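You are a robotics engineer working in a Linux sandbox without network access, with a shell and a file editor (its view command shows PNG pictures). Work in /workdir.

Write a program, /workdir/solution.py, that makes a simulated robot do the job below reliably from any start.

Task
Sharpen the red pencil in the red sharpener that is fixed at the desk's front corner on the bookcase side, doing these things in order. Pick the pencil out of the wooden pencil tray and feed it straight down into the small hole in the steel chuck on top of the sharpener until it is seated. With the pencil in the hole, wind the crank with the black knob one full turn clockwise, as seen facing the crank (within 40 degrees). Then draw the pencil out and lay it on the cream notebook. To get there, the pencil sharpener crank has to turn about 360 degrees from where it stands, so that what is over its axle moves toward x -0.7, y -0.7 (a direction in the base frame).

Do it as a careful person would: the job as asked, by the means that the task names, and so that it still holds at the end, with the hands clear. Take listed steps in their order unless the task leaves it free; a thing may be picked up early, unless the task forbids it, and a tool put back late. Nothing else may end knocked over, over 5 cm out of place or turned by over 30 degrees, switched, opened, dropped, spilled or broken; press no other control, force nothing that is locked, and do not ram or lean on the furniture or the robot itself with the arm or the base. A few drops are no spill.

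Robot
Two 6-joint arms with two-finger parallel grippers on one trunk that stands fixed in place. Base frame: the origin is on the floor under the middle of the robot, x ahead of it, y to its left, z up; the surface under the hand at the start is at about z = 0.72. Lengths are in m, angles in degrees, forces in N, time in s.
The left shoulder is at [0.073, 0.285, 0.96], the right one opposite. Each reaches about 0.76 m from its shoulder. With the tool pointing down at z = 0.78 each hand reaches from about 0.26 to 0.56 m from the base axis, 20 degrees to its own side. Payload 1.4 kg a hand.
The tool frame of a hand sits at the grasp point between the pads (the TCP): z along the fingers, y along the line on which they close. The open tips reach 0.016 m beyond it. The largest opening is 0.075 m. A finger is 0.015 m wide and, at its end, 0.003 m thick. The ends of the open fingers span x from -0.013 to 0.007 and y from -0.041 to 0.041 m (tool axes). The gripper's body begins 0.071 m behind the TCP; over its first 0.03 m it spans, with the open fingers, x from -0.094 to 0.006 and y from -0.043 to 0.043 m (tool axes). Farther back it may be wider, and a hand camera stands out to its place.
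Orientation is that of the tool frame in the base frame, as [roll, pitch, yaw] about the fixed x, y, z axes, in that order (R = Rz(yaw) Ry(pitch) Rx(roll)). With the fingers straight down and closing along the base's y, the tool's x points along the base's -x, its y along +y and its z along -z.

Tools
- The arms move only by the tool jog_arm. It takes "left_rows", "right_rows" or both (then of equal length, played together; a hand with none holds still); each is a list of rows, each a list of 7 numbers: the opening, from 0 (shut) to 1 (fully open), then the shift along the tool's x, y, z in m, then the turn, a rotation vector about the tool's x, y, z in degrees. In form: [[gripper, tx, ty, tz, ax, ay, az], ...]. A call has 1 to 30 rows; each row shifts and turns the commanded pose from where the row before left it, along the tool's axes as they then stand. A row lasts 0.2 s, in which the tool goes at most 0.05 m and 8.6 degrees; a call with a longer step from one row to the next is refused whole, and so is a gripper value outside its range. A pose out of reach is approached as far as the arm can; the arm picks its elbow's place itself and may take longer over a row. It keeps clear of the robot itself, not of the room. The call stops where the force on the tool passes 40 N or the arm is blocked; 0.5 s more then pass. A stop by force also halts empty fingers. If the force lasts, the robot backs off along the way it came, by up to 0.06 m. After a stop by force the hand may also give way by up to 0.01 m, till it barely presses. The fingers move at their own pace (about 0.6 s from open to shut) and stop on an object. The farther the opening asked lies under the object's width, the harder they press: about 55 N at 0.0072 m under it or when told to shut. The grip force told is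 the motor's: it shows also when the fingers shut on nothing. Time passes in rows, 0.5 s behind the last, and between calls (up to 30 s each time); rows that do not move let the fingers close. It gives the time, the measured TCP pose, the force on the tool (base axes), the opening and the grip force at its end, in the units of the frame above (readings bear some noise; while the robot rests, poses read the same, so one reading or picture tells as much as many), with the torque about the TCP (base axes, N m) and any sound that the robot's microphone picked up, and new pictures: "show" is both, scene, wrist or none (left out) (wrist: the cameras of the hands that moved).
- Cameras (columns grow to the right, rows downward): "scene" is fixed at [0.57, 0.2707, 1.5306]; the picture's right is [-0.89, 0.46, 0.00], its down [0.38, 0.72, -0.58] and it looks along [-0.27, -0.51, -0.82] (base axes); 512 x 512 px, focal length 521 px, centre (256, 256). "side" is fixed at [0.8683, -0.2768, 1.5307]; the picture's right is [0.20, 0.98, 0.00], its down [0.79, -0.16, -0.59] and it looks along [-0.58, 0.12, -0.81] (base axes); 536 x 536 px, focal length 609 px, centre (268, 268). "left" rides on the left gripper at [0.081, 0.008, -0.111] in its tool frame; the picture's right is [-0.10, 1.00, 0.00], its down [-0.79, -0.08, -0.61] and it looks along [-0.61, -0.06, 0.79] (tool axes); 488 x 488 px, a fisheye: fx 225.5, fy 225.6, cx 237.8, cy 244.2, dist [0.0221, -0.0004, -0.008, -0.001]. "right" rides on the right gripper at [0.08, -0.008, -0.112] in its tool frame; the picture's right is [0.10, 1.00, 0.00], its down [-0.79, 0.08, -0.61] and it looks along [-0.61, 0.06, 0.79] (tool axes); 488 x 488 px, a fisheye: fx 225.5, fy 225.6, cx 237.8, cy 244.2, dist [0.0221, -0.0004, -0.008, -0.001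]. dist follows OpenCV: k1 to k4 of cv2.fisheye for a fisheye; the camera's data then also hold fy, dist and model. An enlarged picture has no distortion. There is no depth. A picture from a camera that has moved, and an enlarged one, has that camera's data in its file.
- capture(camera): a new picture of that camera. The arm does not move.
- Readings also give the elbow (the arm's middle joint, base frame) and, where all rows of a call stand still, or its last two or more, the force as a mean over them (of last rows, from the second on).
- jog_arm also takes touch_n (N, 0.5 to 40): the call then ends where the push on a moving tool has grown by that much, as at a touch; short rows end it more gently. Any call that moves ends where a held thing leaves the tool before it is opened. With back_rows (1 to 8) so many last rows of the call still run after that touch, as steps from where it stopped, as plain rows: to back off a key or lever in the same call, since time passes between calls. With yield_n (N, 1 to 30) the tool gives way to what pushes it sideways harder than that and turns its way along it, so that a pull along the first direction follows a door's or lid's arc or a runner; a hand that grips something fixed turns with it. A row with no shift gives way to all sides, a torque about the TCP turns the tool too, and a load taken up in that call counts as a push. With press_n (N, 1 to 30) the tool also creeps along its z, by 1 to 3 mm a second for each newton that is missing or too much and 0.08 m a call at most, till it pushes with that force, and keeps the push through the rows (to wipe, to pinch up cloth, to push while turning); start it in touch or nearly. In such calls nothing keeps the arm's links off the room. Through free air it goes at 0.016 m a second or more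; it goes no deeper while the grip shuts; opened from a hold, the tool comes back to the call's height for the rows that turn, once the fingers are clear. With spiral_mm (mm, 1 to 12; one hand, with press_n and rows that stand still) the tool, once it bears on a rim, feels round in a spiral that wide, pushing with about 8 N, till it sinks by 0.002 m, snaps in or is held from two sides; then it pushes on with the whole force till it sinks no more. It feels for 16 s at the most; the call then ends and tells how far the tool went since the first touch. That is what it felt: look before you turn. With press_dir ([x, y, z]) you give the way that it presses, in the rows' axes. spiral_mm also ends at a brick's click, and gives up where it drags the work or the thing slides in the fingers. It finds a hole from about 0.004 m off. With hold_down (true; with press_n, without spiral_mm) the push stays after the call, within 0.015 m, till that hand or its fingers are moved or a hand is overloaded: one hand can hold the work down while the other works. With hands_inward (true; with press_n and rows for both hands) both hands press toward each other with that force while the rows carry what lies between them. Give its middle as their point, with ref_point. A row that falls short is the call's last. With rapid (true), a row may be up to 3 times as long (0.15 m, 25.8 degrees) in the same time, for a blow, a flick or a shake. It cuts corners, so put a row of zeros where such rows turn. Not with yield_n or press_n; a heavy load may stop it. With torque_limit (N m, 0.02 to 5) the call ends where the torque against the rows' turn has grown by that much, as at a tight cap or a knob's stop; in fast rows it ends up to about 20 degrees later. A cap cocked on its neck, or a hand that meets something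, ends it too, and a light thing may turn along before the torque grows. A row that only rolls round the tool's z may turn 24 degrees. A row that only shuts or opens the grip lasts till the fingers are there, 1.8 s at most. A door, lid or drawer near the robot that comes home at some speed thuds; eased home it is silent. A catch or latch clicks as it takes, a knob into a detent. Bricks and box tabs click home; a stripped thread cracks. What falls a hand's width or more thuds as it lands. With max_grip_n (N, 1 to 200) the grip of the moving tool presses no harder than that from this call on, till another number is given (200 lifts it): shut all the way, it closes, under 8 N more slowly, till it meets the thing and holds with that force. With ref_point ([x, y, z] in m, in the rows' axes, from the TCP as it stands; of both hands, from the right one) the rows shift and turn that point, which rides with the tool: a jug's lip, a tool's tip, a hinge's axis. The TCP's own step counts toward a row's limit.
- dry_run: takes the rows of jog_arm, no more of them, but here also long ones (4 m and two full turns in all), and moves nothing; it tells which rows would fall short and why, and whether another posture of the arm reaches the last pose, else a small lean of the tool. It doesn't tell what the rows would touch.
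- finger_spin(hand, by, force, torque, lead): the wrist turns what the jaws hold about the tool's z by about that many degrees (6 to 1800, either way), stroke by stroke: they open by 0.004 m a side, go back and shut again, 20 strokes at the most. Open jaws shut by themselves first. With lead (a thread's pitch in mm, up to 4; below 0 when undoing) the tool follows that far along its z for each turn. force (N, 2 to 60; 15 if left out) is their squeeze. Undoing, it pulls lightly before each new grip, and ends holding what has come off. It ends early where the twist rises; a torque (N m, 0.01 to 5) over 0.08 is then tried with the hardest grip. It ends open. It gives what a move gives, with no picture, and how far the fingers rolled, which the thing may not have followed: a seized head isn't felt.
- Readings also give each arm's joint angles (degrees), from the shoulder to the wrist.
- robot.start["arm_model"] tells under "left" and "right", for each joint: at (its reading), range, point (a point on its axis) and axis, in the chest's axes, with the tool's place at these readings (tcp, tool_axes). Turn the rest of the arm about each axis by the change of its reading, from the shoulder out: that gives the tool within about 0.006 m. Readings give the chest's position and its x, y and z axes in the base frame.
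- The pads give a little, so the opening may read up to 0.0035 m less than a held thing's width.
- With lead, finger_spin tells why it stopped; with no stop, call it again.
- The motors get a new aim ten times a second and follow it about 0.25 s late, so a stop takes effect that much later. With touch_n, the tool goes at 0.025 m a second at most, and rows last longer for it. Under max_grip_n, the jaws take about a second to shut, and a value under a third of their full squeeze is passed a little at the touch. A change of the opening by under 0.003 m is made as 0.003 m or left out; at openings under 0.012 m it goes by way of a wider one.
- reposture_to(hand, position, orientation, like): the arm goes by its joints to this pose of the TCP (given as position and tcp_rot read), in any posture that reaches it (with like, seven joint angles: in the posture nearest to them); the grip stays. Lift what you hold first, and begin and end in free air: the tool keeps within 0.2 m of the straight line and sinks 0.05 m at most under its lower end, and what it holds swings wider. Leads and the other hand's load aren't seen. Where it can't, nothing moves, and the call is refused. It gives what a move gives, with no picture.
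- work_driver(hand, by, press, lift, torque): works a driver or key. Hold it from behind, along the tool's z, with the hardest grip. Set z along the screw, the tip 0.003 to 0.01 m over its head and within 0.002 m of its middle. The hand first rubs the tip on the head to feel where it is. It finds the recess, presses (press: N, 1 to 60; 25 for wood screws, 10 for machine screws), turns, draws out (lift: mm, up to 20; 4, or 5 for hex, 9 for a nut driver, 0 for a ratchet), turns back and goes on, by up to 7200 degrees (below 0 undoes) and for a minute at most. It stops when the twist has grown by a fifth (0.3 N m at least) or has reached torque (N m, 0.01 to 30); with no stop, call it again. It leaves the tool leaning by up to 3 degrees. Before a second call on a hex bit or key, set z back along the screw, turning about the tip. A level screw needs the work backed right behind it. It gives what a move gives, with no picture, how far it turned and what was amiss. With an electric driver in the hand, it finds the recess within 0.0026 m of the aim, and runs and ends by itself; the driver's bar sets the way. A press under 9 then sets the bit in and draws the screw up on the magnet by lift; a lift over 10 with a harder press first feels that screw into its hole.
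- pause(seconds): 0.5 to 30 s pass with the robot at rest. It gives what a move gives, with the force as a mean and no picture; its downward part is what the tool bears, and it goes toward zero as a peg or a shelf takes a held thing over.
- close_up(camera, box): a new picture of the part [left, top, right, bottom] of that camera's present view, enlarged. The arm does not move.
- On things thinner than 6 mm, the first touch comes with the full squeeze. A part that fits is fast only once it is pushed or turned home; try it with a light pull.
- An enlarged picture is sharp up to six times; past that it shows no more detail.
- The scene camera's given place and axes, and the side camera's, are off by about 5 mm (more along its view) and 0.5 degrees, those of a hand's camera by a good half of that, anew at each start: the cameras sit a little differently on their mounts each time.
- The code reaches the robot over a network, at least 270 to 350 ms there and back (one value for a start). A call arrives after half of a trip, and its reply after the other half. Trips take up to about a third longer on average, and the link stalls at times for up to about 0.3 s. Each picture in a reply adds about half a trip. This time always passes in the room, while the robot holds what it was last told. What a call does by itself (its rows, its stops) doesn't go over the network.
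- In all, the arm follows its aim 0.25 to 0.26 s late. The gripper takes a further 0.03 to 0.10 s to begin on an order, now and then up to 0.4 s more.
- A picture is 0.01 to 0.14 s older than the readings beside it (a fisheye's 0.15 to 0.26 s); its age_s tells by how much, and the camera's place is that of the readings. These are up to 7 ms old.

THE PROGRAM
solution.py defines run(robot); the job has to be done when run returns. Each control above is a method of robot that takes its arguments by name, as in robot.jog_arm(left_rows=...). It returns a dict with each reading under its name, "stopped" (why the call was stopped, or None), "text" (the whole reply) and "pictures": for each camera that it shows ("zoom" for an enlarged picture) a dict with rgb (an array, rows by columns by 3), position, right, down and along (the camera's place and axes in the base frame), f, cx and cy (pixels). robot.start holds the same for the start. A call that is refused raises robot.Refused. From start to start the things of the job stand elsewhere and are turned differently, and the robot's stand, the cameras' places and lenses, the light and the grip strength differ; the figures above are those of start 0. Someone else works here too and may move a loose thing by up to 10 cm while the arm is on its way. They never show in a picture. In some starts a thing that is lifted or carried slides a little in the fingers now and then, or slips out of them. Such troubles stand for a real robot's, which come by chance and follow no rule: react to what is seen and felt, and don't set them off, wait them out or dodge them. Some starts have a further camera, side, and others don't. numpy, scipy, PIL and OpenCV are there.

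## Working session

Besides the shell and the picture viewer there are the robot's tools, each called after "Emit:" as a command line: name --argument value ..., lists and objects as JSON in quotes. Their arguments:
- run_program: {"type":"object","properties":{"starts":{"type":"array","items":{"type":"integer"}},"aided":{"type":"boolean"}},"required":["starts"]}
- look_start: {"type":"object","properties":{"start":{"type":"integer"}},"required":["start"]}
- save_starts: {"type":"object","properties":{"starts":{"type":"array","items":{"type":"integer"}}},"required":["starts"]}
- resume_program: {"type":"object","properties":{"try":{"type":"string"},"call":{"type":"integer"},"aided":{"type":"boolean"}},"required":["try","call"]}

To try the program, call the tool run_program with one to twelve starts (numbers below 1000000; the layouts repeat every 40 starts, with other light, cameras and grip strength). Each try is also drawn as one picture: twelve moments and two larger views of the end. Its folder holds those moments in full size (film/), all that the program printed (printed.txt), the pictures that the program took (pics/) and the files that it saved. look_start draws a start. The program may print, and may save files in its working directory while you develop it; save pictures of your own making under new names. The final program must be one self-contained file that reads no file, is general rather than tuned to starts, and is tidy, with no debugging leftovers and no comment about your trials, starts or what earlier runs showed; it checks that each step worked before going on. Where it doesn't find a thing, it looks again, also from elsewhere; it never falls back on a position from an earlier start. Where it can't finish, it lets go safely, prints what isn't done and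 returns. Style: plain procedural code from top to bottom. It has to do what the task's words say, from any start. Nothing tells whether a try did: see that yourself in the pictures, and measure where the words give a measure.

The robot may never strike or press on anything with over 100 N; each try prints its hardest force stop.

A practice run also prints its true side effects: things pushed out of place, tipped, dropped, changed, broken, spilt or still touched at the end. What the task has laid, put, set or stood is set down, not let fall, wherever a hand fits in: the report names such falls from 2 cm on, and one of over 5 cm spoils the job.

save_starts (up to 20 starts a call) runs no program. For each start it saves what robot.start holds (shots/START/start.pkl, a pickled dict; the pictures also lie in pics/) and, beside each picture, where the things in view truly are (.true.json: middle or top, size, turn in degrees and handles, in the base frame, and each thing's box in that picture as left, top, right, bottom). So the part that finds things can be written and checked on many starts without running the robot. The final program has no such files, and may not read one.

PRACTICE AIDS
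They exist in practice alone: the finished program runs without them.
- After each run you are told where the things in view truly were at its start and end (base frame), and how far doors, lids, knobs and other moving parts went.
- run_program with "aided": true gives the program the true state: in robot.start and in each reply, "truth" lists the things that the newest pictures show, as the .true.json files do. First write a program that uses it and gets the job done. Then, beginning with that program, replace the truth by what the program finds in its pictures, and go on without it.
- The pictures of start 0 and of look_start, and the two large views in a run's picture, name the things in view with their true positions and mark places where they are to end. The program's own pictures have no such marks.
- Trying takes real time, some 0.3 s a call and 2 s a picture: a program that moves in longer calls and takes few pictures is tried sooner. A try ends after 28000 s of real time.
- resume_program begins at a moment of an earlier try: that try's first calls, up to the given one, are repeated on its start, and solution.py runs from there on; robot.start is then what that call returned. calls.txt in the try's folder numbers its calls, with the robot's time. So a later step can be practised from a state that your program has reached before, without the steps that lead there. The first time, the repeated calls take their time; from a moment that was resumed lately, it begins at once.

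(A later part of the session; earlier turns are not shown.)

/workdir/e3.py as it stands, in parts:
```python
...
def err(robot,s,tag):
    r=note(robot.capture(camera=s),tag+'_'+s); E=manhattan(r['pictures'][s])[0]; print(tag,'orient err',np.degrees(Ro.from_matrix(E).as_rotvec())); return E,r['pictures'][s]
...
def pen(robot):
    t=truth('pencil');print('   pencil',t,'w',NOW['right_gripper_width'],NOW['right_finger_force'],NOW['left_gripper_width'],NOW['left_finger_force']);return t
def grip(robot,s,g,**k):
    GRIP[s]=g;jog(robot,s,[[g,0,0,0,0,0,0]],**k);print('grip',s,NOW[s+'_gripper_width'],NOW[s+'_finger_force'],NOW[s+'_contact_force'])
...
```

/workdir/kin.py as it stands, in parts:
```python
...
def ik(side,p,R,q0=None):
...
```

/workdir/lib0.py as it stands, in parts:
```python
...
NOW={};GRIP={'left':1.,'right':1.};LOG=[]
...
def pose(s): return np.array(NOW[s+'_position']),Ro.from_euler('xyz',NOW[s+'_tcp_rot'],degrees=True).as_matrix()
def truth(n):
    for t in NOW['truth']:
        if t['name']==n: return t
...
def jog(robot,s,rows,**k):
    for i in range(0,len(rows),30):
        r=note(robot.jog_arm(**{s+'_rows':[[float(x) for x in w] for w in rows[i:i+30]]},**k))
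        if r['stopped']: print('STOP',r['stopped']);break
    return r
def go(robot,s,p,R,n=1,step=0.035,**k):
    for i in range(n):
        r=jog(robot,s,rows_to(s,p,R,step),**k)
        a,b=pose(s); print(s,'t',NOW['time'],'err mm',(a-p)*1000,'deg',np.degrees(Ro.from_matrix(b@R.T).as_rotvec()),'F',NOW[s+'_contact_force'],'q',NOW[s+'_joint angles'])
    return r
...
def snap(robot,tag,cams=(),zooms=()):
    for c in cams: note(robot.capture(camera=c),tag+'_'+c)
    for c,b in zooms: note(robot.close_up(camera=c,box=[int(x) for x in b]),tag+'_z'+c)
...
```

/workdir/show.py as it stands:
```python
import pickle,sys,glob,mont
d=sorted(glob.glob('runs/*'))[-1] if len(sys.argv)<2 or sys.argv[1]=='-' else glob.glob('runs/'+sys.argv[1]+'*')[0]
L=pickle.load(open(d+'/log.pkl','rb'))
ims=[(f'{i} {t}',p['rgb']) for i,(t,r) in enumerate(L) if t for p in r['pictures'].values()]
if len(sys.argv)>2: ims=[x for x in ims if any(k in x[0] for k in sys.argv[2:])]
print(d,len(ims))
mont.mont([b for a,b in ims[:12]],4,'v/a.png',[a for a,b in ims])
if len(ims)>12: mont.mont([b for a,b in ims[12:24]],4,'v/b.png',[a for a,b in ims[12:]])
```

```bash
cd /workdir; cat $(ls -d runs/* | tail -1)/printed.txt | cut -c1-200 | head -42; python3 show.py
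```

```text
right t 2.2 err mm [-2.  -0.4  0.5] deg [ 0.2817 -0.425  -0.3004] F [-7.6, -0.2, -4.1] q [0.0, 21.8, 0.0, 73.8, 84.0, 89.8, -44.7]
right t 4.8 err mm [-0.8097  0.6903  1.386 ] deg [-0.825   0.3028  0.6335] F [1.2, -0.8, 0.5] q [-1.1, 48.9, 0.0, 80.0, 33.7, 72.8, -44.2]
hover orient err [-1.8993  1.5113  1.7216]
right t 6.4 err mm [5.082  0.9846 2.6946] deg [ 0.2533 -0.8505 -0.0335] F [5.2, 0.3, -0.2] q [-2.2, 50.7, 0.0, 84.4, 24.2, 70.4, -41.8]
right t 7.4 err mm [-1.918   0.5846 -2.1054] deg [ 0.1552  0.29   -0.2628] F [1.7, 0.2, 0.5] q [-2.2, 50.7, 0.0, 85.3, 24.4, 70.6, -41.7]
STOP stopped in row 8 (right hand): the force on the tool changed by as much as was asked; the commanded pose now lies on the row's line, as far along as the tool got
[-0.618   1.0846  0.0946] [0.1, 0.1, -0.3] 10.3
grip right 0.0065 50.8 [0.1, -0.7, 0.0]
right t 13.3 err mm [ -5.2   0.4 -10.6] deg [-0.0215  1.0704 -0.0343] F [-0.1, -0.2, -2.9] q [-2.1, 49.3, 0.0, 85.4, 26.5, 70.5, -41.7]
right t 15.9 err mm [4.2688 0.1714 4.7946] deg [-0.2085 -0.8754  0.0819] F [7.7, 1.9, 0.1] q [21.6, 13.4, 0.0, 104.6, 35.8, 80.4, -19.6]
right t 16.9 err mm [-0.9312 -1.3286 -0.2054] deg [-0.1737  0.1205  0.1535] F [4.3, 2.5, 0.2] q [21.5, 13.2, 0.0, 105.7, 35.7, 80.0, -19.6]
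   pencil {'name': 'pencil', 'centre': [0.441, -0.126, 0.898], 'size': [0.007, 0.008, 0.157], 'yaw': -55.0, 'tilt': 91, 'foot_top_z': [0.894, 0.903]} w 0.0065 50.6 0.075 0.0
left t 21.0 err mm [ 1.2325 -0.6671  4.8602] deg [ 0.3724 -0.8253  0.1988] F [-0.8, -0.5, 1.8] q [20.1, 32.4, 0.0, 107.7, -14.1, 38.9, 72.8]
pre orient err [ 0.0463 -1.4465 -0.4311]
left t 23.1 err mm [-4.4975  2.6025 -1.5   ] deg [-0.579   0.5599 -0.6051] F [-6.8, 4.4, 2.2] q [28.3, 46.1, 0.0, 96.1, -20.9, 44.3, 81.9]
left t 24.2 err mm [ 2.1025 -0.6975  2.    ] deg [-0.4297 -0.235   0.1157] F [-6.1, 2.7, 1.1] q [28.4, 46.5, 0.0, 94.4, -20.2, 45.2, 81.9]
   pencil {'name': 'pencil', 'centre': [0.441, -0.126, 0.898], 'size': [0.007, 0.008, 0.157], 'yaw': -55.0, 'tilt': 91, 'foot_top_z': [0.894, 0.903]} w 0.0065 51.0 0.045 0.2
grip left 0.007 50.8 [-1.8, 2.5, 1.4]
   pencil {'name': 'pencil', 'centre': [0.441, -0.126, 0.899], 'size': [0.007, 0.008, 0.157], 'yaw': -49.0, 'tilt': 90, 'foot_top_z': [0.895, 0.903]} w 0.0065 51.3 0.007 50.8
grip right 0.0306 0.0 [3.1, 1.1, 0.1]
right t 30.5 err mm [-1.6493  0.7896 -3.6583] deg [-0.005   0.2677 -0.4089] F [-3.7, 0.2, -3.9] q [19.8, 4.8, 0.0, 102.0, 48.2, 79.5, -20.5]
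   pencil {'name': 'pencil', 'centre': [0.441, -0.126, 0.899], 'size': [0.007, 0.008, 0.157], 'yaw': -51.0, 'tilt': 90, 'foot_top_z': [0.894, 0.903]} w 0.0306 0.0 0.007 51.1
left t 34.8 err mm [  0.   -3.8 -10. ] deg [0.3009 1.9333 0.11  ] F [-2.3, 0.2, -1.7] q [26.1, 19.0, 0.0, 94.9, 9.2, 73.5, -9.1]
ins orient err [ 0.0913 -1.0217 -0.5538]
left t 36.4 err mm [-0.3 -0.8  2.3] deg [ 0.0448 -0.2766  0.0957] F [3.2, -1.9, 1.8] q [26.0, 18.8, 0.0, 100.0, 3.1, 74.0, -9.1]
right t 38.3 err mm [-2.2726 -3.8461  6.3477] deg [ 0.0494 -0.1144 -0.167 ] F [-6.8, -2.7, -2.5] q [26.3, 20.6, 0.0, 82.4, 40.0, 68.3, -26.2]
R0 orient err [-2.9637  0.1938  0.84  ]
   pencil {'name': 'pencil', 'centre': [0.516, 0.029, 0.939], 'size': [0.007, 0.008, 0.157], 'yaw': 18.0, 'tilt': 1, 'foot_top_z': [0.861, 1.018]} w 0.0306 0.0 0.007 51.0
left t 40.6 err mm [0.2 0.3 1.6] deg [-0.024  -0.3492  0.0959] F [-1.9, 0.0, -0.3] q [25.1, 18.9, 0.0, 102.2, 0.9, 73.2, -9.6]
   pencil {'name': 'pencil', 'centre': [0.517, 0.035, 0.93], 'size': [0.007, 0.008, 0.157], 'yaw': 18.0, 'tilt': 1, 'foot_top_z': [0.852, 1.009]} w 0.0306 0.0 0.007 50.5
left t 42.2 err mm [ 0.7 -0.2  1.7] deg [ 0.008  -0.2417  0.1097] F [0.5, -0.4, -0.4] q [25.1, 18.9, 0.0, 102.2, 0.9, 73.2, -9.5]
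   pencil {'name': 'pencil', 'centre': [0.517, 0.035, 0.93], 'size': [0.007, 0.008, 0.157], 'yaw': 18.0, 'tilt': 1, 'foot_top_z': [0.851, 1.008]} w 0.0306 0.2 0.007 50.9
left t 43.8 err mm [ 0.3  0.1 -0. ] deg [ 0.0766 -0.169   0.1095] F [2.8, -1.4, 1.0] q [25.2, 18.8, 0.0, 102.4, 0.8, 73.3, -9.5]
   pencil {'name': 'pencil', 'centre': [0.516, 0.036, 0.929], 'size': [0.007, 0.008, 0.157], 'yaw': 18.0, 'tilt': 1, 'foot_top_z': [0.85, 1.007]} w 0.0306 0.0 0.007 51.2
left t 45.3 err mm [-0.2  0.9 -0. ] deg [-0.0297 -0.2068 -0.2764] F [0.3, -0.5, -0.4] q [25.1, 18.9, 0.0, 102.4, 0.8, 72.9, -9.7]
L1 orient err [ 0.1336 -0.9787 -0.5066]
R1 orient err [-2.9508  0.1996  0.8135]
   pencil {'name': 'pencil', 'centre': [0.516, 0.035, 0.929], 'size': [0.007, 0.008, 0.157], 'yaw': 18.0, 'tilt': 1, 'foot_top_z': [0.85, 1.007]} w 0.0306 0.1 0.007 51.8
STOP stopped in row 17 (left hand): the force on the tool changed by as much as was asked; the commanded pose now lies on the row's line, as far along as the tool got
[0.5161 0.0398 0.9237] [-1.6, 1.0, -0.8] 52.2
   pencil {'name': 'pencil', 'centre': [0.518, 0.035, 0.881], 'size': [0.007, 0.008, 0.157], 'yaw': 18.0, 'tilt': 0, 'foot_top_z': [0.802, 0.959]} w 0.0306 0.2 0.007 51.5
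grip left 0.038 0.0 [-0.9, -0.4, -0.9]
runs/006_start6 37
```

```bash
cd /workdir; python3 show.py - ho got R0 L1 R1 free; cp v/a.png v/c.png;  python3 show.py - knob after free up
```

```text
runs/006_start6 14
runs/006_start6 9
```

View /workdir/v/c.png

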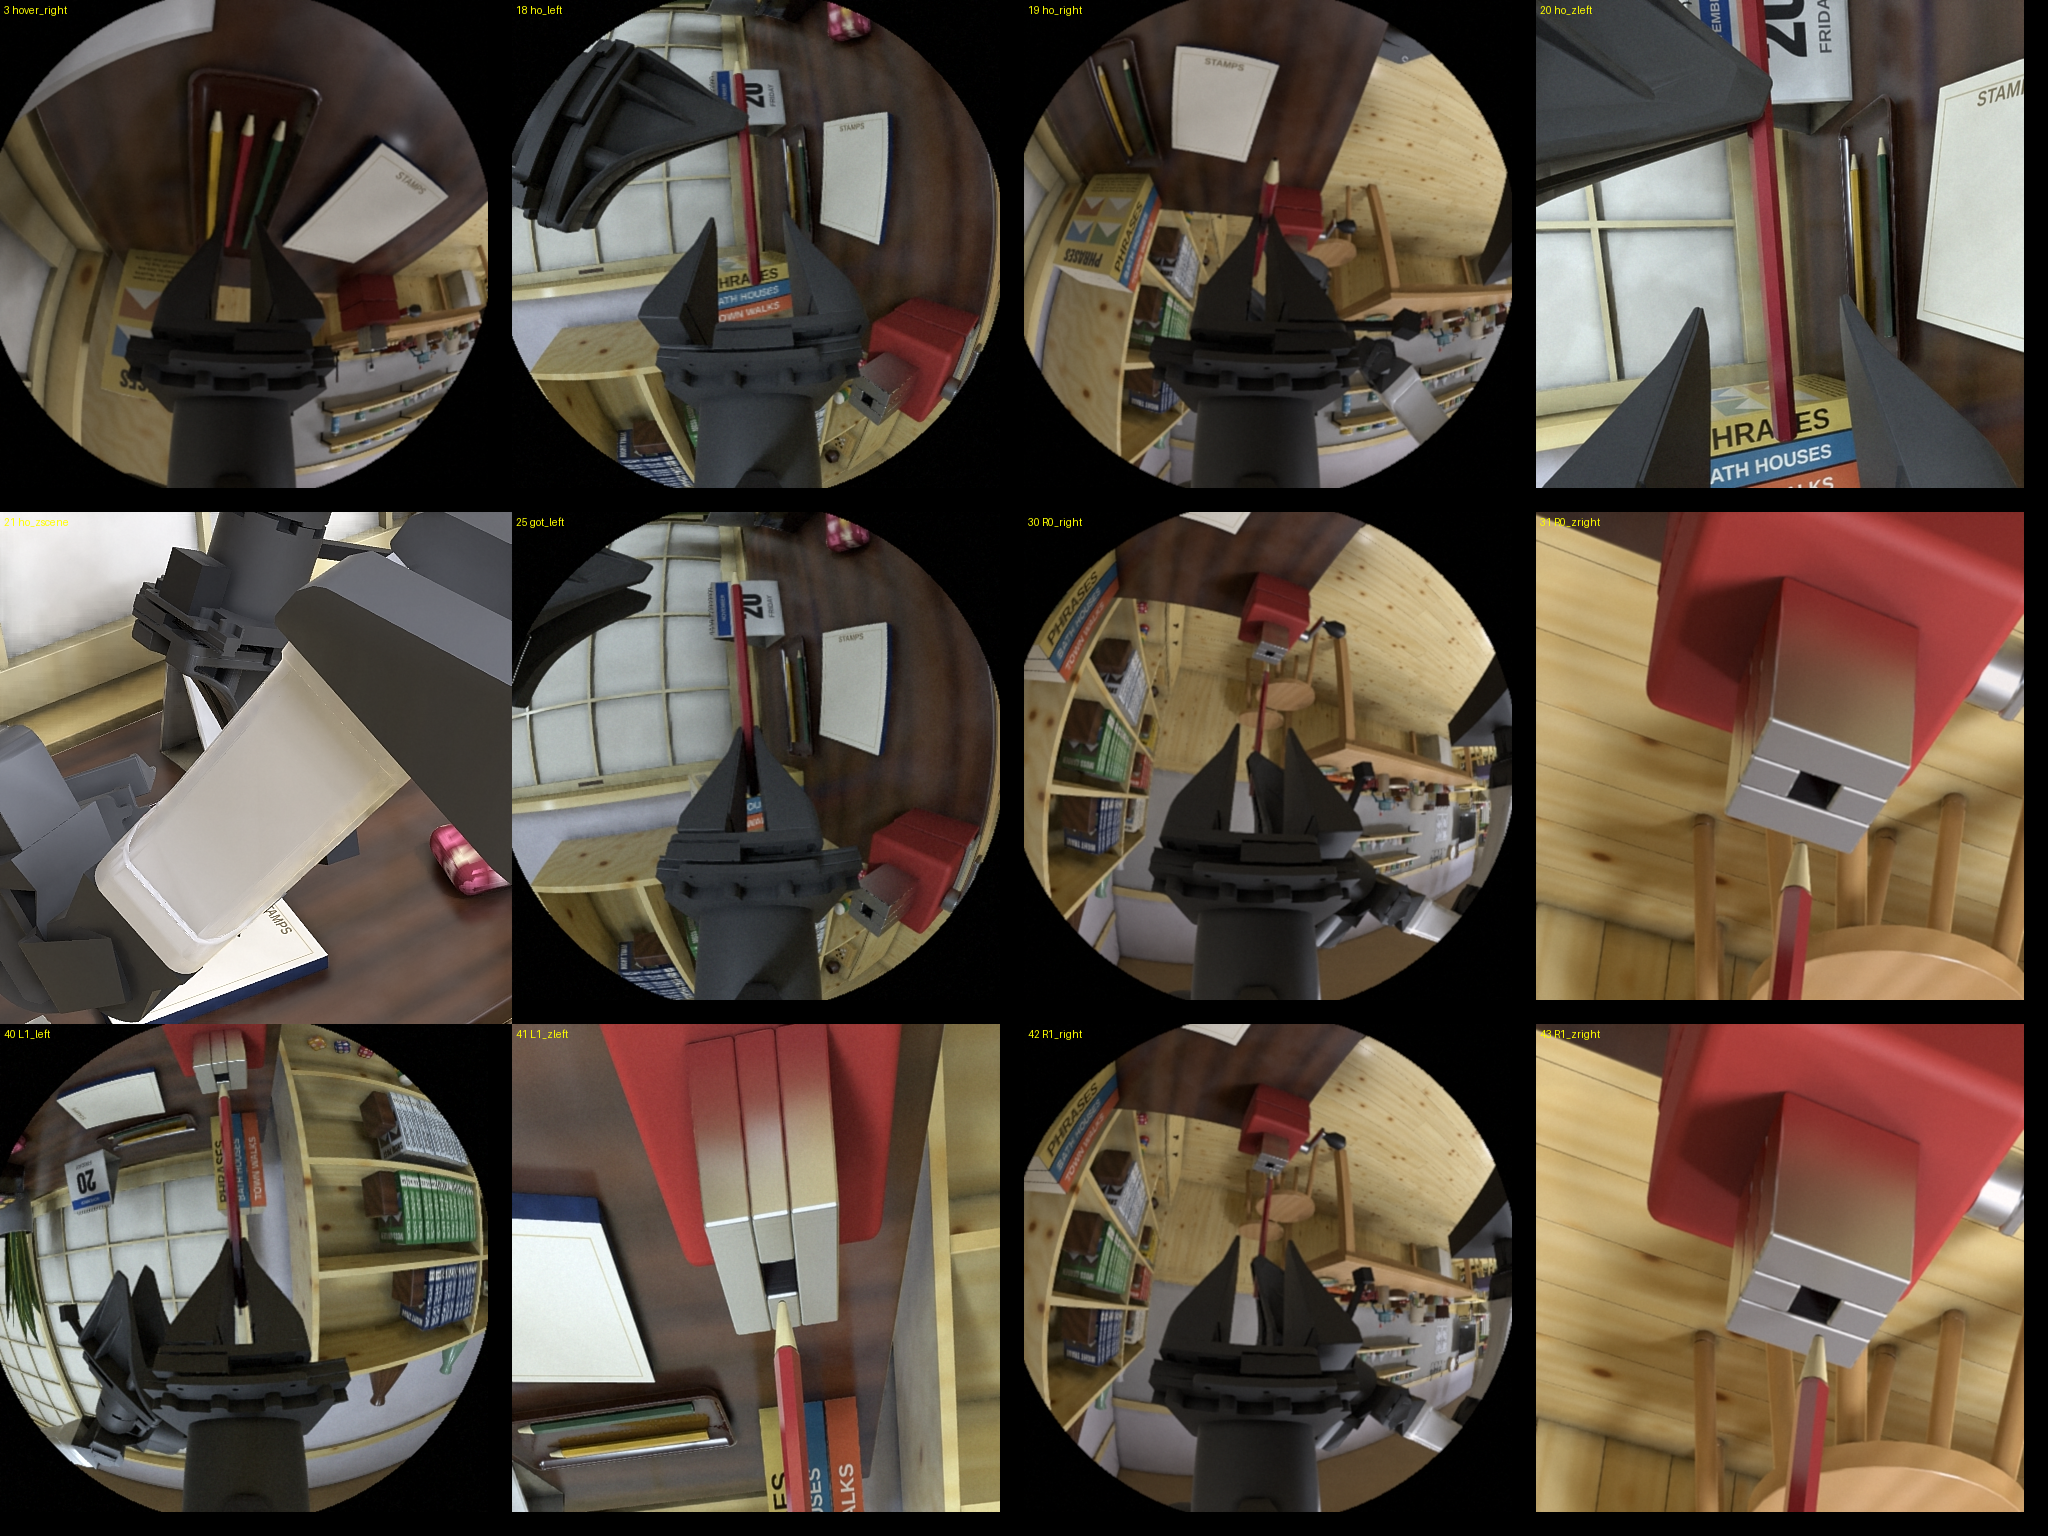

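View /workdir/v/a.png

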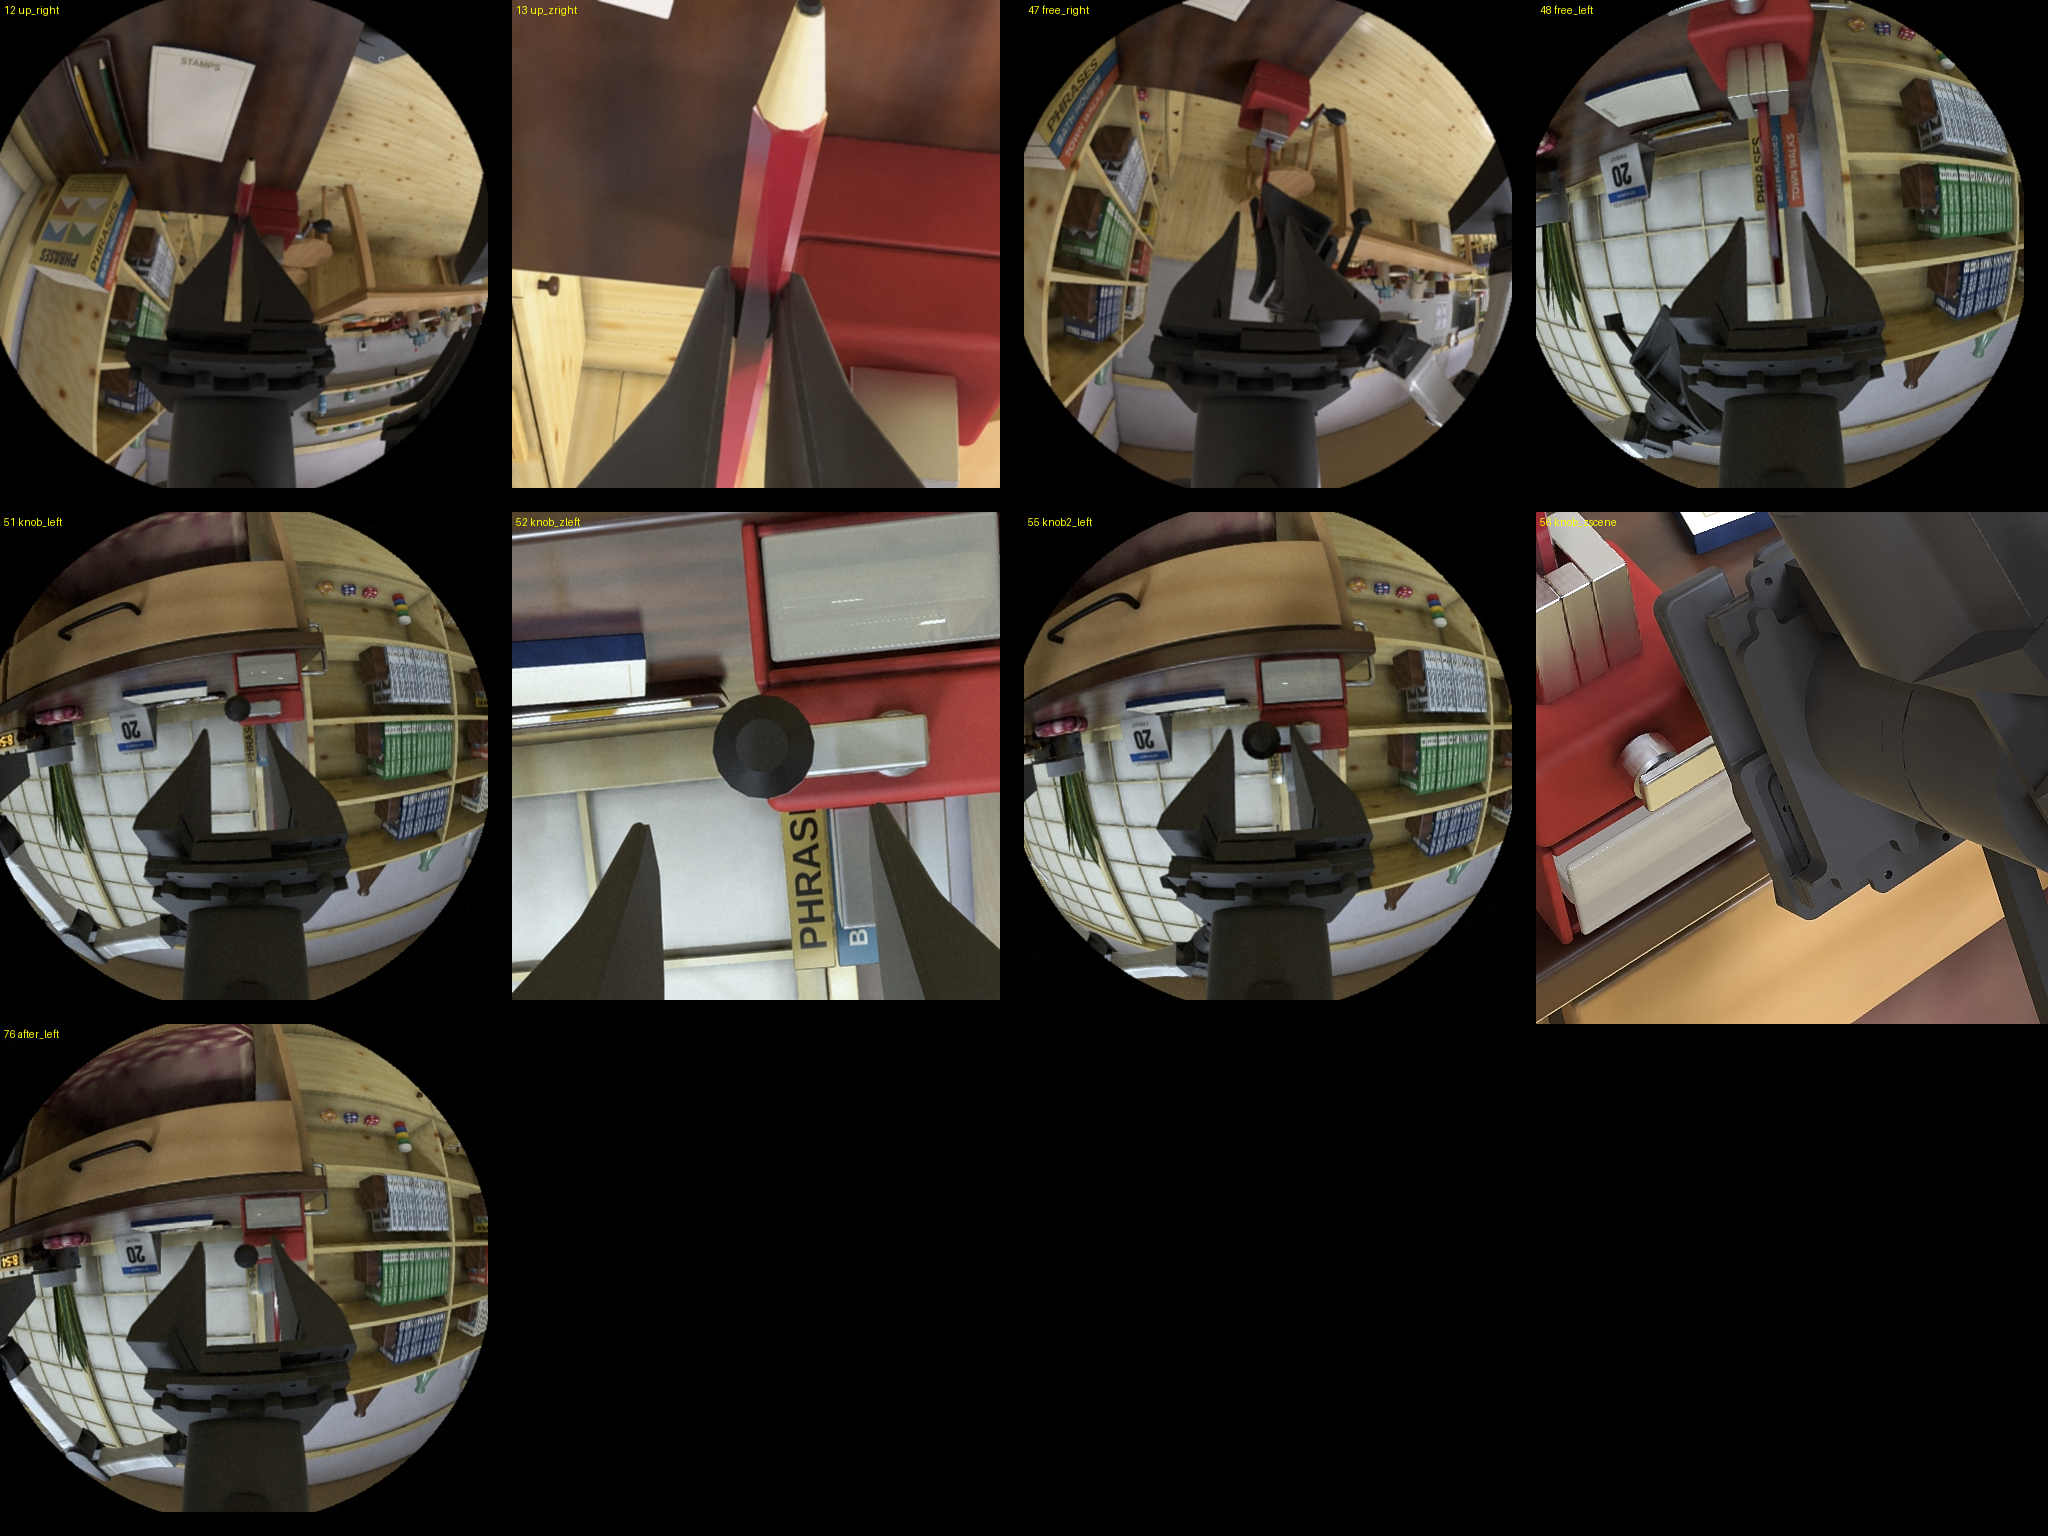

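```bash
cd /workdir; cat > t4.py <<'E'
from kin import *
UP=np.array([0,0,1.]);U=np.array([-1,-1,0])/2**.5;N=np.array([-1,1,0])/2**.5
def frame(x,z): return np.array([x,np.cross(z,x),z]).T
def rot(ax,d): return Ro.from_rotvec(np.array(ax)*np.radians(d)).as_matrix()
def pitched(az,p):
    h=np.array([np.cos(np.radians(az)),np.sin(np.radians(az)),0]);p=np.radians(p)
    return frame(h*np.sin(p)-UP*np.cos(p),-h*np.cos(p)-UP*np.sin(p))
for H in ([0.481,0],[0.481,0.07],[0.516,-0.035],[0.516,0.035],[0.587,0.035]):
  for p in (15,20,25):
    Q=[];E=[]
    for half in (0,1):
      for t in (-10,0,45,90,135,180,195):
        th=np.radians(t+180*half);X=np.r_[H,0.786]+N*0.089+0.035*(U*np.cos(th)-UP*np.sin(th))
        R=pitched(135,p)@rot([0,0,1],t-90)
        q,e=ik('left',X,R,[25,40,0,140,-60,70,0]);Q.append(q);E.append(e)
    Q=np.array(Q);print(H,p,Q.min(0).round(),Q.max(0).round(),np.round(max(E),1))
print(pitched(135,0)@rot([0,0,1],-90))
E
python3 t4.py; grep -n "" runs/006_start6/calls.txt | sed -n 48,58p
```

```text
[0.481, 0] 15 [  13.   35.    0.  137.  -88.   59. -111.] [ 44.  60.   0. 151. -79.  89.  93.] 28.4
[0.481, 0] 20 [  13.   30.    0.  138.  -88.   60. -111.] [ 44.  55.   0. 150. -67.  89.  93.] 12.9
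[0.481, 0] 25 [  14.   26.    0.  138.  -86.   62. -112.] [ 44.  53.   0. 149. -55.  89.  92.] 0.0
[0.481, 0.07] 15 [  -1.   34.    0.  138.  -88.   46. -117.] [ 29.  60.   0. 159. -78.  74.  86.] 41.5
[0.481, 0.07] 20 [  -0.   28.    0.  140.  -88.   48. -118.] [ 30.  54.   0. 159. -66.  76.  87.] 26.4
[0.481, 0.07] 25 [   1.   23.    0.  140.  -88.   51. -118.] [ 31.  50.   0. 158. -54.  77.  84.] 11.2
[0.516, -0.035] 15 [  17.   39.    0.  127.  -88.   63. -109.] [ 44.  61.   0. 140. -71.  89.  95.] 9.4
[0.516, -0.035] 20 [  17.   35.    0.  128.  -84.   64. -110.] [ 44.  58.   0. 139. -60.  89.  94.] 0.0
[0.516, -0.035] 25 [  18.   32.    0.  127.  -75.   65. -111.] [ 44.  53.   0. 138. -49.  89.  93.] 0.0
[0.516, 0.035] 15 [   6.   36.    0.  130.  -88.   52. -113.] [ 33.  60.   0. 149. -72.  78.  91.] 24.9
[0.516, 0.035] 20 [   6.   32.    0.  131.  -88.   54. -114.] [ 33.  55.   0. 148. -61.  79.  89.] 9.6
[0.516, 0.035] 25 [   6.   28.    0.  131.  -84.   56. -116.] [ 33.  53.   0. 148. -50.  79.  87.] 0.0
[0.587, 0.035] 15 [   5.   42.    0.  112.  -88.   51. -113.] [ 26.  63.   0. 134. -59.  72.  91.] 0.0
[0.587, 0.035] 20 [   5.   39.    0.  113.  -79.   53. -116.] [ 26.  59.   0. 133. -49.  72.  88.] 0.0
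[0.587, 0.035] 25 [   5.   36.    0.  112.  -69.   55. -118.] [ 27.  56.   0. 133. -39.  73.  85.] 0.9
[[-7.07106781e-01  1.57009246e-16  7.07106781e-01]
 [-7.07106781e-01  1.57009246e-16 -7.07106781e-01]
 [-2.22044605e-16 -1.00000000e+00  0.00000000e+00]]
48:48 55.3 s capture
49:49 57.0 s jog_arm
50:50 58.7 s jog_arm
51:51 59.1 s capture
52:52 59.6 s close_up
53:53 61.1 s jog_arm
54:54 62.2 s jog_arm
55:55 62.8 s capture
56:56 63.3 s close_up
57:57 65.2 s jog_arm
58:58 67.0 s jog_arm
```

```bash
cd /workdir; sed -n '1,/^def main/p' e3.py | head -n -1 > ehead.py; cat > e4.py <<'E'
def main(robot):
    GRIP['left']=0.53;GRIP['right']=0.4
    snap(robot,'',['left'])
    C=np.array(truth('sharpener hole')['top'])+[0,0,-0.016]+N*0.086
    EL,p=err(robot,'left','e')
    def at(th,t): return C+0.035*(U*np.cos(np.radians(th))-UP*np.sin(np.radians(th))),EL.T@pitched(135,25)@rot([0,0,1],t-90)
    for half in (0,1):
        th0=truth('pencil sharpener crank')['now']
        p,R=pose('left');go(robot,'left',p-R[:,2]*0.05,R)
        X,R=at(th0,0);go(robot,'left',X-R[:,2]*0.05,R)
        go(robot,'left',X,R,2);snap(robot,'pre',['left'])
        grip(robot,'left',0,max_grip_n=10)
        for k in range(6):
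            rows=[]
            for t in np.arange(30*k,30*k+30,6):
                (a,Ra),(b,Rb)=at(th0+t,t),at(th0+t+6,t+6);rows.append([0,*(Ra.T@(b-a)),0,0,6])
            jog(robot,'left',rows);snap(robot,'c',['left'])
            d=pose('left')[0]-C;e=Ro.from_matrix(at(0,30*k+30)[1].T@pose('left')[1]).as_rotvec()
            print(k,th0+30*k+30,truth('pencil sharpener crank')['now'],round(np.degrees(np.arctan2(-d[2],d@U))%360),round(np.hypot(d[2],d@U)*1000),round(d@N*1000),np.degrees(e).round(),NOW['left_contact_force'],NOW['left_torque'],NOW['left_gripper_width'],NOW['left_finger_force'])
        grip(robot,'left',0.53,max_grip_n=200)
    p,R=pose('left');go(robot,'left',p-R[:,2]*0.05,R);snap(robot,'after',['left']);pen(robot)
E
cat lib0.py lib1.py ehead.py e4.py > solution.py
```

```text
(no output)
```

Emit:
resume_program --try "006_start6" --call 54 --aided true

```text
start 6: the program ran to its end; ended at 121 s after 42 calls; force stops 0; side effects: none; picture: runs/007_start6/film.png
truly, at the start (base frame, m): pencil middle [0.573, -0.268, 0.728], turned -135.0 degrees; sharpener hole top [0.516, 0.035, 0.802], turned -135.0 degrees; pencil sharpener crank middle [0.449, 0.067, 0.786], turned to 0.0 degrees (shut 0.0, open 360.0); stamp book middle [0.482, -0.178, 0.726], turned 124.0 degrees; music box lid middle [0.228, -0.468, 0.796], turned to -0.0 degrees (shut 0.0, open 100.0); alarm clock hour button middle [0.119, -0.552, 0.782], slid to -0.0 (shut 0.0, open 0.002); music box crank middle [0.166, -0.427, 0.758], turned to 0.1 degrees (shut 0.0, open 360.0); music box middle [0.23, -0.47, 0.755], turned -135.0 degrees; alarm clock minute button middle [0.091, -0.57, 0.782], slid to -0.0 (shut 0.0, open 0.002); snake plant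 middle [0.219, -0.686, 0.97], turned 45.0 degrees; alarm switch middle [0.058, -0.592, 0.787], slid to 0.0 (shut 0.0, open 0.016); alarm clock middle [0.081, -0.576, 0.75], turned -147.0 degrees; shavings drawer middle [0.504, 0.047, 0.74], slid to 0.0 (shut 0.0, open 0.051); coin purse middle [0.272, -0.301, 0.733]; desk calendar middle [0.487, -0.453, 0.785], turned -135.0 degrees; receipt drawer middle [0.125, -0.496, 0.626], slid to 0.0 (shut 0.0, open 0.296)
truly, at the end (base frame, m): pencil middle [0.518, 0.035, 0.881], turned 18.0 degrees; sharpener hole top [0.516, 0.035, 0.802], turned -135.0 degrees; pencil sharpener crank middle [0.449, 0.067, 0.783], turned to 367.0 degrees (shut 0.0, open 360.0); stamp book middle [0.482, -0.178, 0.726], turned 124.0 degrees; shavings drawer middle [0.504, 0.047, 0.74], slid to 0.0 (shut 0.0, open 0.051); letter drawer middle [0.437, -0.182, 0.624], slid to 0.0 (shut 0.0, open 0.296); pencil middle [0.559, -0.254, 0.728], turned -135.0 degrees; guide book middle [0.725, -0.216, 0.815], turned -135.0 degrees; guide book middle [0.746, -0.195, 0.815], turned -135.0 degrees; pencil tray middle [0.572, -0.27, 0.726], turned 45.0 degrees; guide book middle [0.767, -0.173, 0.815], turned -135.0 degrees; pencil middle [0.587, -0.283, 0.728], turned -135.0 degrees; coin purse middle [0.272, -0.301, 0.733]
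truly, parts that move: pencil sharpener crank turns from 0 (shut) to 360 (open) degrees: 0 at the start, 0 to 367 on the way, 367 at the end; music box lid turns from 0 (shut) to 100 (open) degrees: -0 at the start, -0 to -0 on the way, -0 at the end; alarm clock hour button slides from 0 (shut) to 2 (open) mm: -0 at the start, -0 to -0 on the way, -0 at the end; music box crank turns from 0 (shut) to 360 (open) degrees: 0.1 at the start, 0.1 to 0.1 on the way, 0.1 at the end; alarm clock minute button slides from 0 (shut) to 2 (open) mm: -0 at the start, -0 to -0 on the way, -0 at the end; alarm switch slides from 0 (shut) to 16 (open) mm: 0 at the start, 0 to 0 on the way, 0 at the end; shavings drawer slides from 0 (shut) to 51 (open) mm: 0 at the start, 0 to 0 on the way, 0 at the end; receipt drawer slides from 0 (shut) to 296 (open) mm: 0 at the start, 0 to 0 on the way, 0 at the end
, 21.9, 0.0, 149.0, -48.3, 72.0, -10.0]
left t 68.2 err mm [-1.0804  0.0861  0.912 ] deg [ 0.2715 -0.2883 -0.7789] F [-0.7, -1.1, -0.8] q [12.4, 37.9, 0.0, 150.1, -68.0, 60.2, 74.5]
left t 69.5 err mm [-0.3401  0.9376  3.2   ] deg [-0.2923 -0.4284 -0.0715] F [-2.5, 2.1, 4.2] q [16.9, 45.7, 0.0, 140.1, -67.7, 64.5, 77.9]
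left t 70.6 err mm [-0.6401  0.0376 -2.2   ] deg [-0.1513  0.1374 -0.0789] F [-1.4, 0.8, 2.4] q [17.0, 46.8, 0.0, 139.6, -67.7, 64.5, 78.0]
grip left 0.0276 7.8 [1.2, 0.2, 0.7]
0 30.0 36.4 37 36 1 [-1. -0. -1.] [-2.4, -0.2, 0.5] [-0.03, -0.04, 0.13] 0.0273 6.9
1 60.0 68.4 68 37 1 [-1. -0. -1.] [-0.6, 2.2, 0.4] [-0.09, -0.05, 0.03] 0.0263 7.6
2 90.0 95.0 95 39 0 [-0. -0. -1.] [-1.3, 0.5, -0.4] [-0.05, 0.03, 0.1] 0.0241 6.0
3 120.0 126.6 124 39 -1 [-1.  0. -1.] [1.2, -0.4, 0.6] [-0.1, 0.12, 0.19] 0.0257 10.4
4 150.0 156.4 152 39 -2 [-1.  1. -1.] [2.9, -2.3, 0.4] [-0.1, -0.02, 0.29] 0.027 13.2
5 180.0 187.6 182 38 -3 [-0.  1. -1.] [0.0, 0.3, -0.8] [-0.12, 0.09, 0.11] 0.0273 11.4
grip left 0.0393 0.0 [0.1, -0.2, 0.8]
left t 91.0 err mm [-4.0175 -1.7426 -9.9182] deg [ 0.6783  1.7079 -0.5548] F [2.1, -0.4, -5.3] q [16.6, 39.4, 0.0, 151.9, -70.9, 64.6, -101.6]
left t 97.0 err mm [2.4396 0.406  7.0831] deg [ 0.1981 -1.4894 -0.4743] F [0.9, -0.5, 2.2] q [1.7, 37.1, 0.0, 139.6, -54.1, 51.2, 67.8]
left t 98.2 err mm [-3.3201  1.1575  0.471 ] deg [-0.0807  0.2081 -0.0806] F [-2.7, 0.4, 3.7] q [6.7, 46.0, 0.0, 131.1, -55.4, 55.6, 71.9]
left t 99.4 err mm [1.5799 0.0575 0.771 ] deg [-0.151  -0.2869 -0.0744] F [-2.2, 0.9, 3.7] q [6.8, 46.6, 0.0, 130.1, -55.4, 55.7, 72.0]
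grip left 0.0273 10.3 [-0.7, 1.3, 0.3]
0 217.6 214.7 213 36 -2 [ 0. -0. -2.] [1.0, 0.6, -3.0] [-0.03, 0.1, 0.12] 0.0272 10.0
1 247.6 240.9 239 35 -2 [ 0. -0. -1.] [1.6, 0.9, 1.0] [-0.09, 0.21, -0.03] 0.0264 10.3
2 277.6 269.3 268 34 -4 [-1. -1. -1.] [3.3, 0.6, -0.6] [0.01, 0.12, -0.04] 0.0241 8.0
3 307.6 296.1 298 34 -3 [-1.  0. -1.] [0.8, 0.3, 2.2] [-0.04, 0.13, 0.2] 0.0257 10.9
4 337.6 325.9 330 34 -5 [-1. -0. -1.] [0.4, -0.4, 3.9] [-0.05, 0.04, 0.11] 0.027 9.7
5 367.6 358.8 5 35 -4 [-1. -0. -1.] [0.4, -1.3, 4.1] [-0.04, 0.2, 0.03] 0.0273 11.8
grip left 0.0393 0.1 [1.0, -1.3, 2.1]
left t 120.6 err mm [-1.7431  1.5733 -7.7796] deg [0.9851 0.8533 0.1626] F [0.4, -0.7, -0.7] q [30.9, 41.8, 0.0, 157.2, -81.8, 77.1, -94.7]
   pencil {'name': 'pencil', 'centre': [0.518, 0.035, 0.881], 'size': [0.007, 0.008, 0.157], 'yaw': 18.0, 'tilt': 0, 'foot_top_z': [0.802, 0.959]} w 0.0306 0.1 0.0393 0.1
```

```bash
cd /workdir; cat $(ls -d runs/* | tail -1)/printed.txt | cut -c1-200 | head -16; python3 show.py - c_ pre
```

```text
e orient err [ 0.1324 -1.1352 -0.0735]
left t 64.8 err mm [ 1.2985 -1.3398 -2.4615] deg [0.2715 0.2937 0.5   ] F [2.6, -2.3, -4.2] q [23.8, 21.9, 0.0, 149.0, -48.3, 72.0, -10.0]
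left t 68.2 err mm [-1.0804  0.0861  0.912 ] deg [ 0.2715 -0.2883 -0.7789] F [-0.7, -1.1, -0.8] q [12.4, 37.9, 0.0, 150.1, -68.0, 60.2, 74.5]
left t 69.5 err mm [-0.3401  0.9376  3.2   ] deg [-0.2923 -0.4284 -0.0715] F [-2.5, 2.1, 4.2] q [16.9, 45.7, 0.0, 140.1, -67.7, 64.5, 77.9]
left t 70.6 err mm [-0.6401  0.0376 -2.2   ] deg [-0.1513  0.1374 -0.0789] F [-1.4, 0.8, 2.4] q [17.0, 46.8, 0.0, 139.6, -67.7, 64.5, 78.0]
grip left 0.0276 7.8 [1.2, 0.2, 0.7]
0 30.0 36.4 37 36 1 [-1. -0. -1.] [-2.4, -0.2, 0.5] [-0.03, -0.04, 0.13] 0.0273 6.9
1 60.0 68.4 68 37 1 [-1. -0. -1.] [-0.6, 2.2, 0.4] [-0.09, -0.05, 0.03] 0.0263 7.6
2 90.0 95.0 95 39 0 [-0. -0. -1.] [-1.3, 0.5, -0.4] [-0.05, 0.03, 0.1] 0.0241 6.0
3 120.0 126.6 124 39 -1 [-1.  0. -1.] [1.2, -0.4, 0.6] [-0.1, 0.12, 0.19] 0.0257 10.4
4 150.0 156.4 152 39 -2 [-1.  1. -1.] [2.9, -2.3, 0.4] [-0.1, -0.02, 0.29] 0.027 13.2
5 180.0 187.6 182 38 -3 [-0.  1. -1.] [0.0, 0.3, -0.8] [-0.12, 0.09, 0.11] 0.0273 11.4
grip left 0.0393 0.0 [0.1, -0.2, 0.8]
left t 91.0 err mm [-4.0175 -1.7426 -9.9182] deg [ 0.6783  1.7079 -0.5548] F [2.1, -0.4, -5.3] q [16.6, 39.4, 0.0, 151.9, -70.9, 64.6, -101.6]
left t 97.0 err mm [2.4396 0.406  7.0831] deg [ 0.1981 -1.4894 -0.4743] F [0.9, -0.5, 2.2] q [1.7, 37.1, 0.0, 139.6, -54.1, 51.2, 67.8]
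left t 98.2 err mm [-3.3201  1.1575  0.471 ] deg [-0.0807  0.2081 -0.0806] F [-2.7, 0.4, 3.7] q [6.7, 46.0, 0.0, 131.1, -55.4, 55.6, 71.9]
runs/007_start6 14
```

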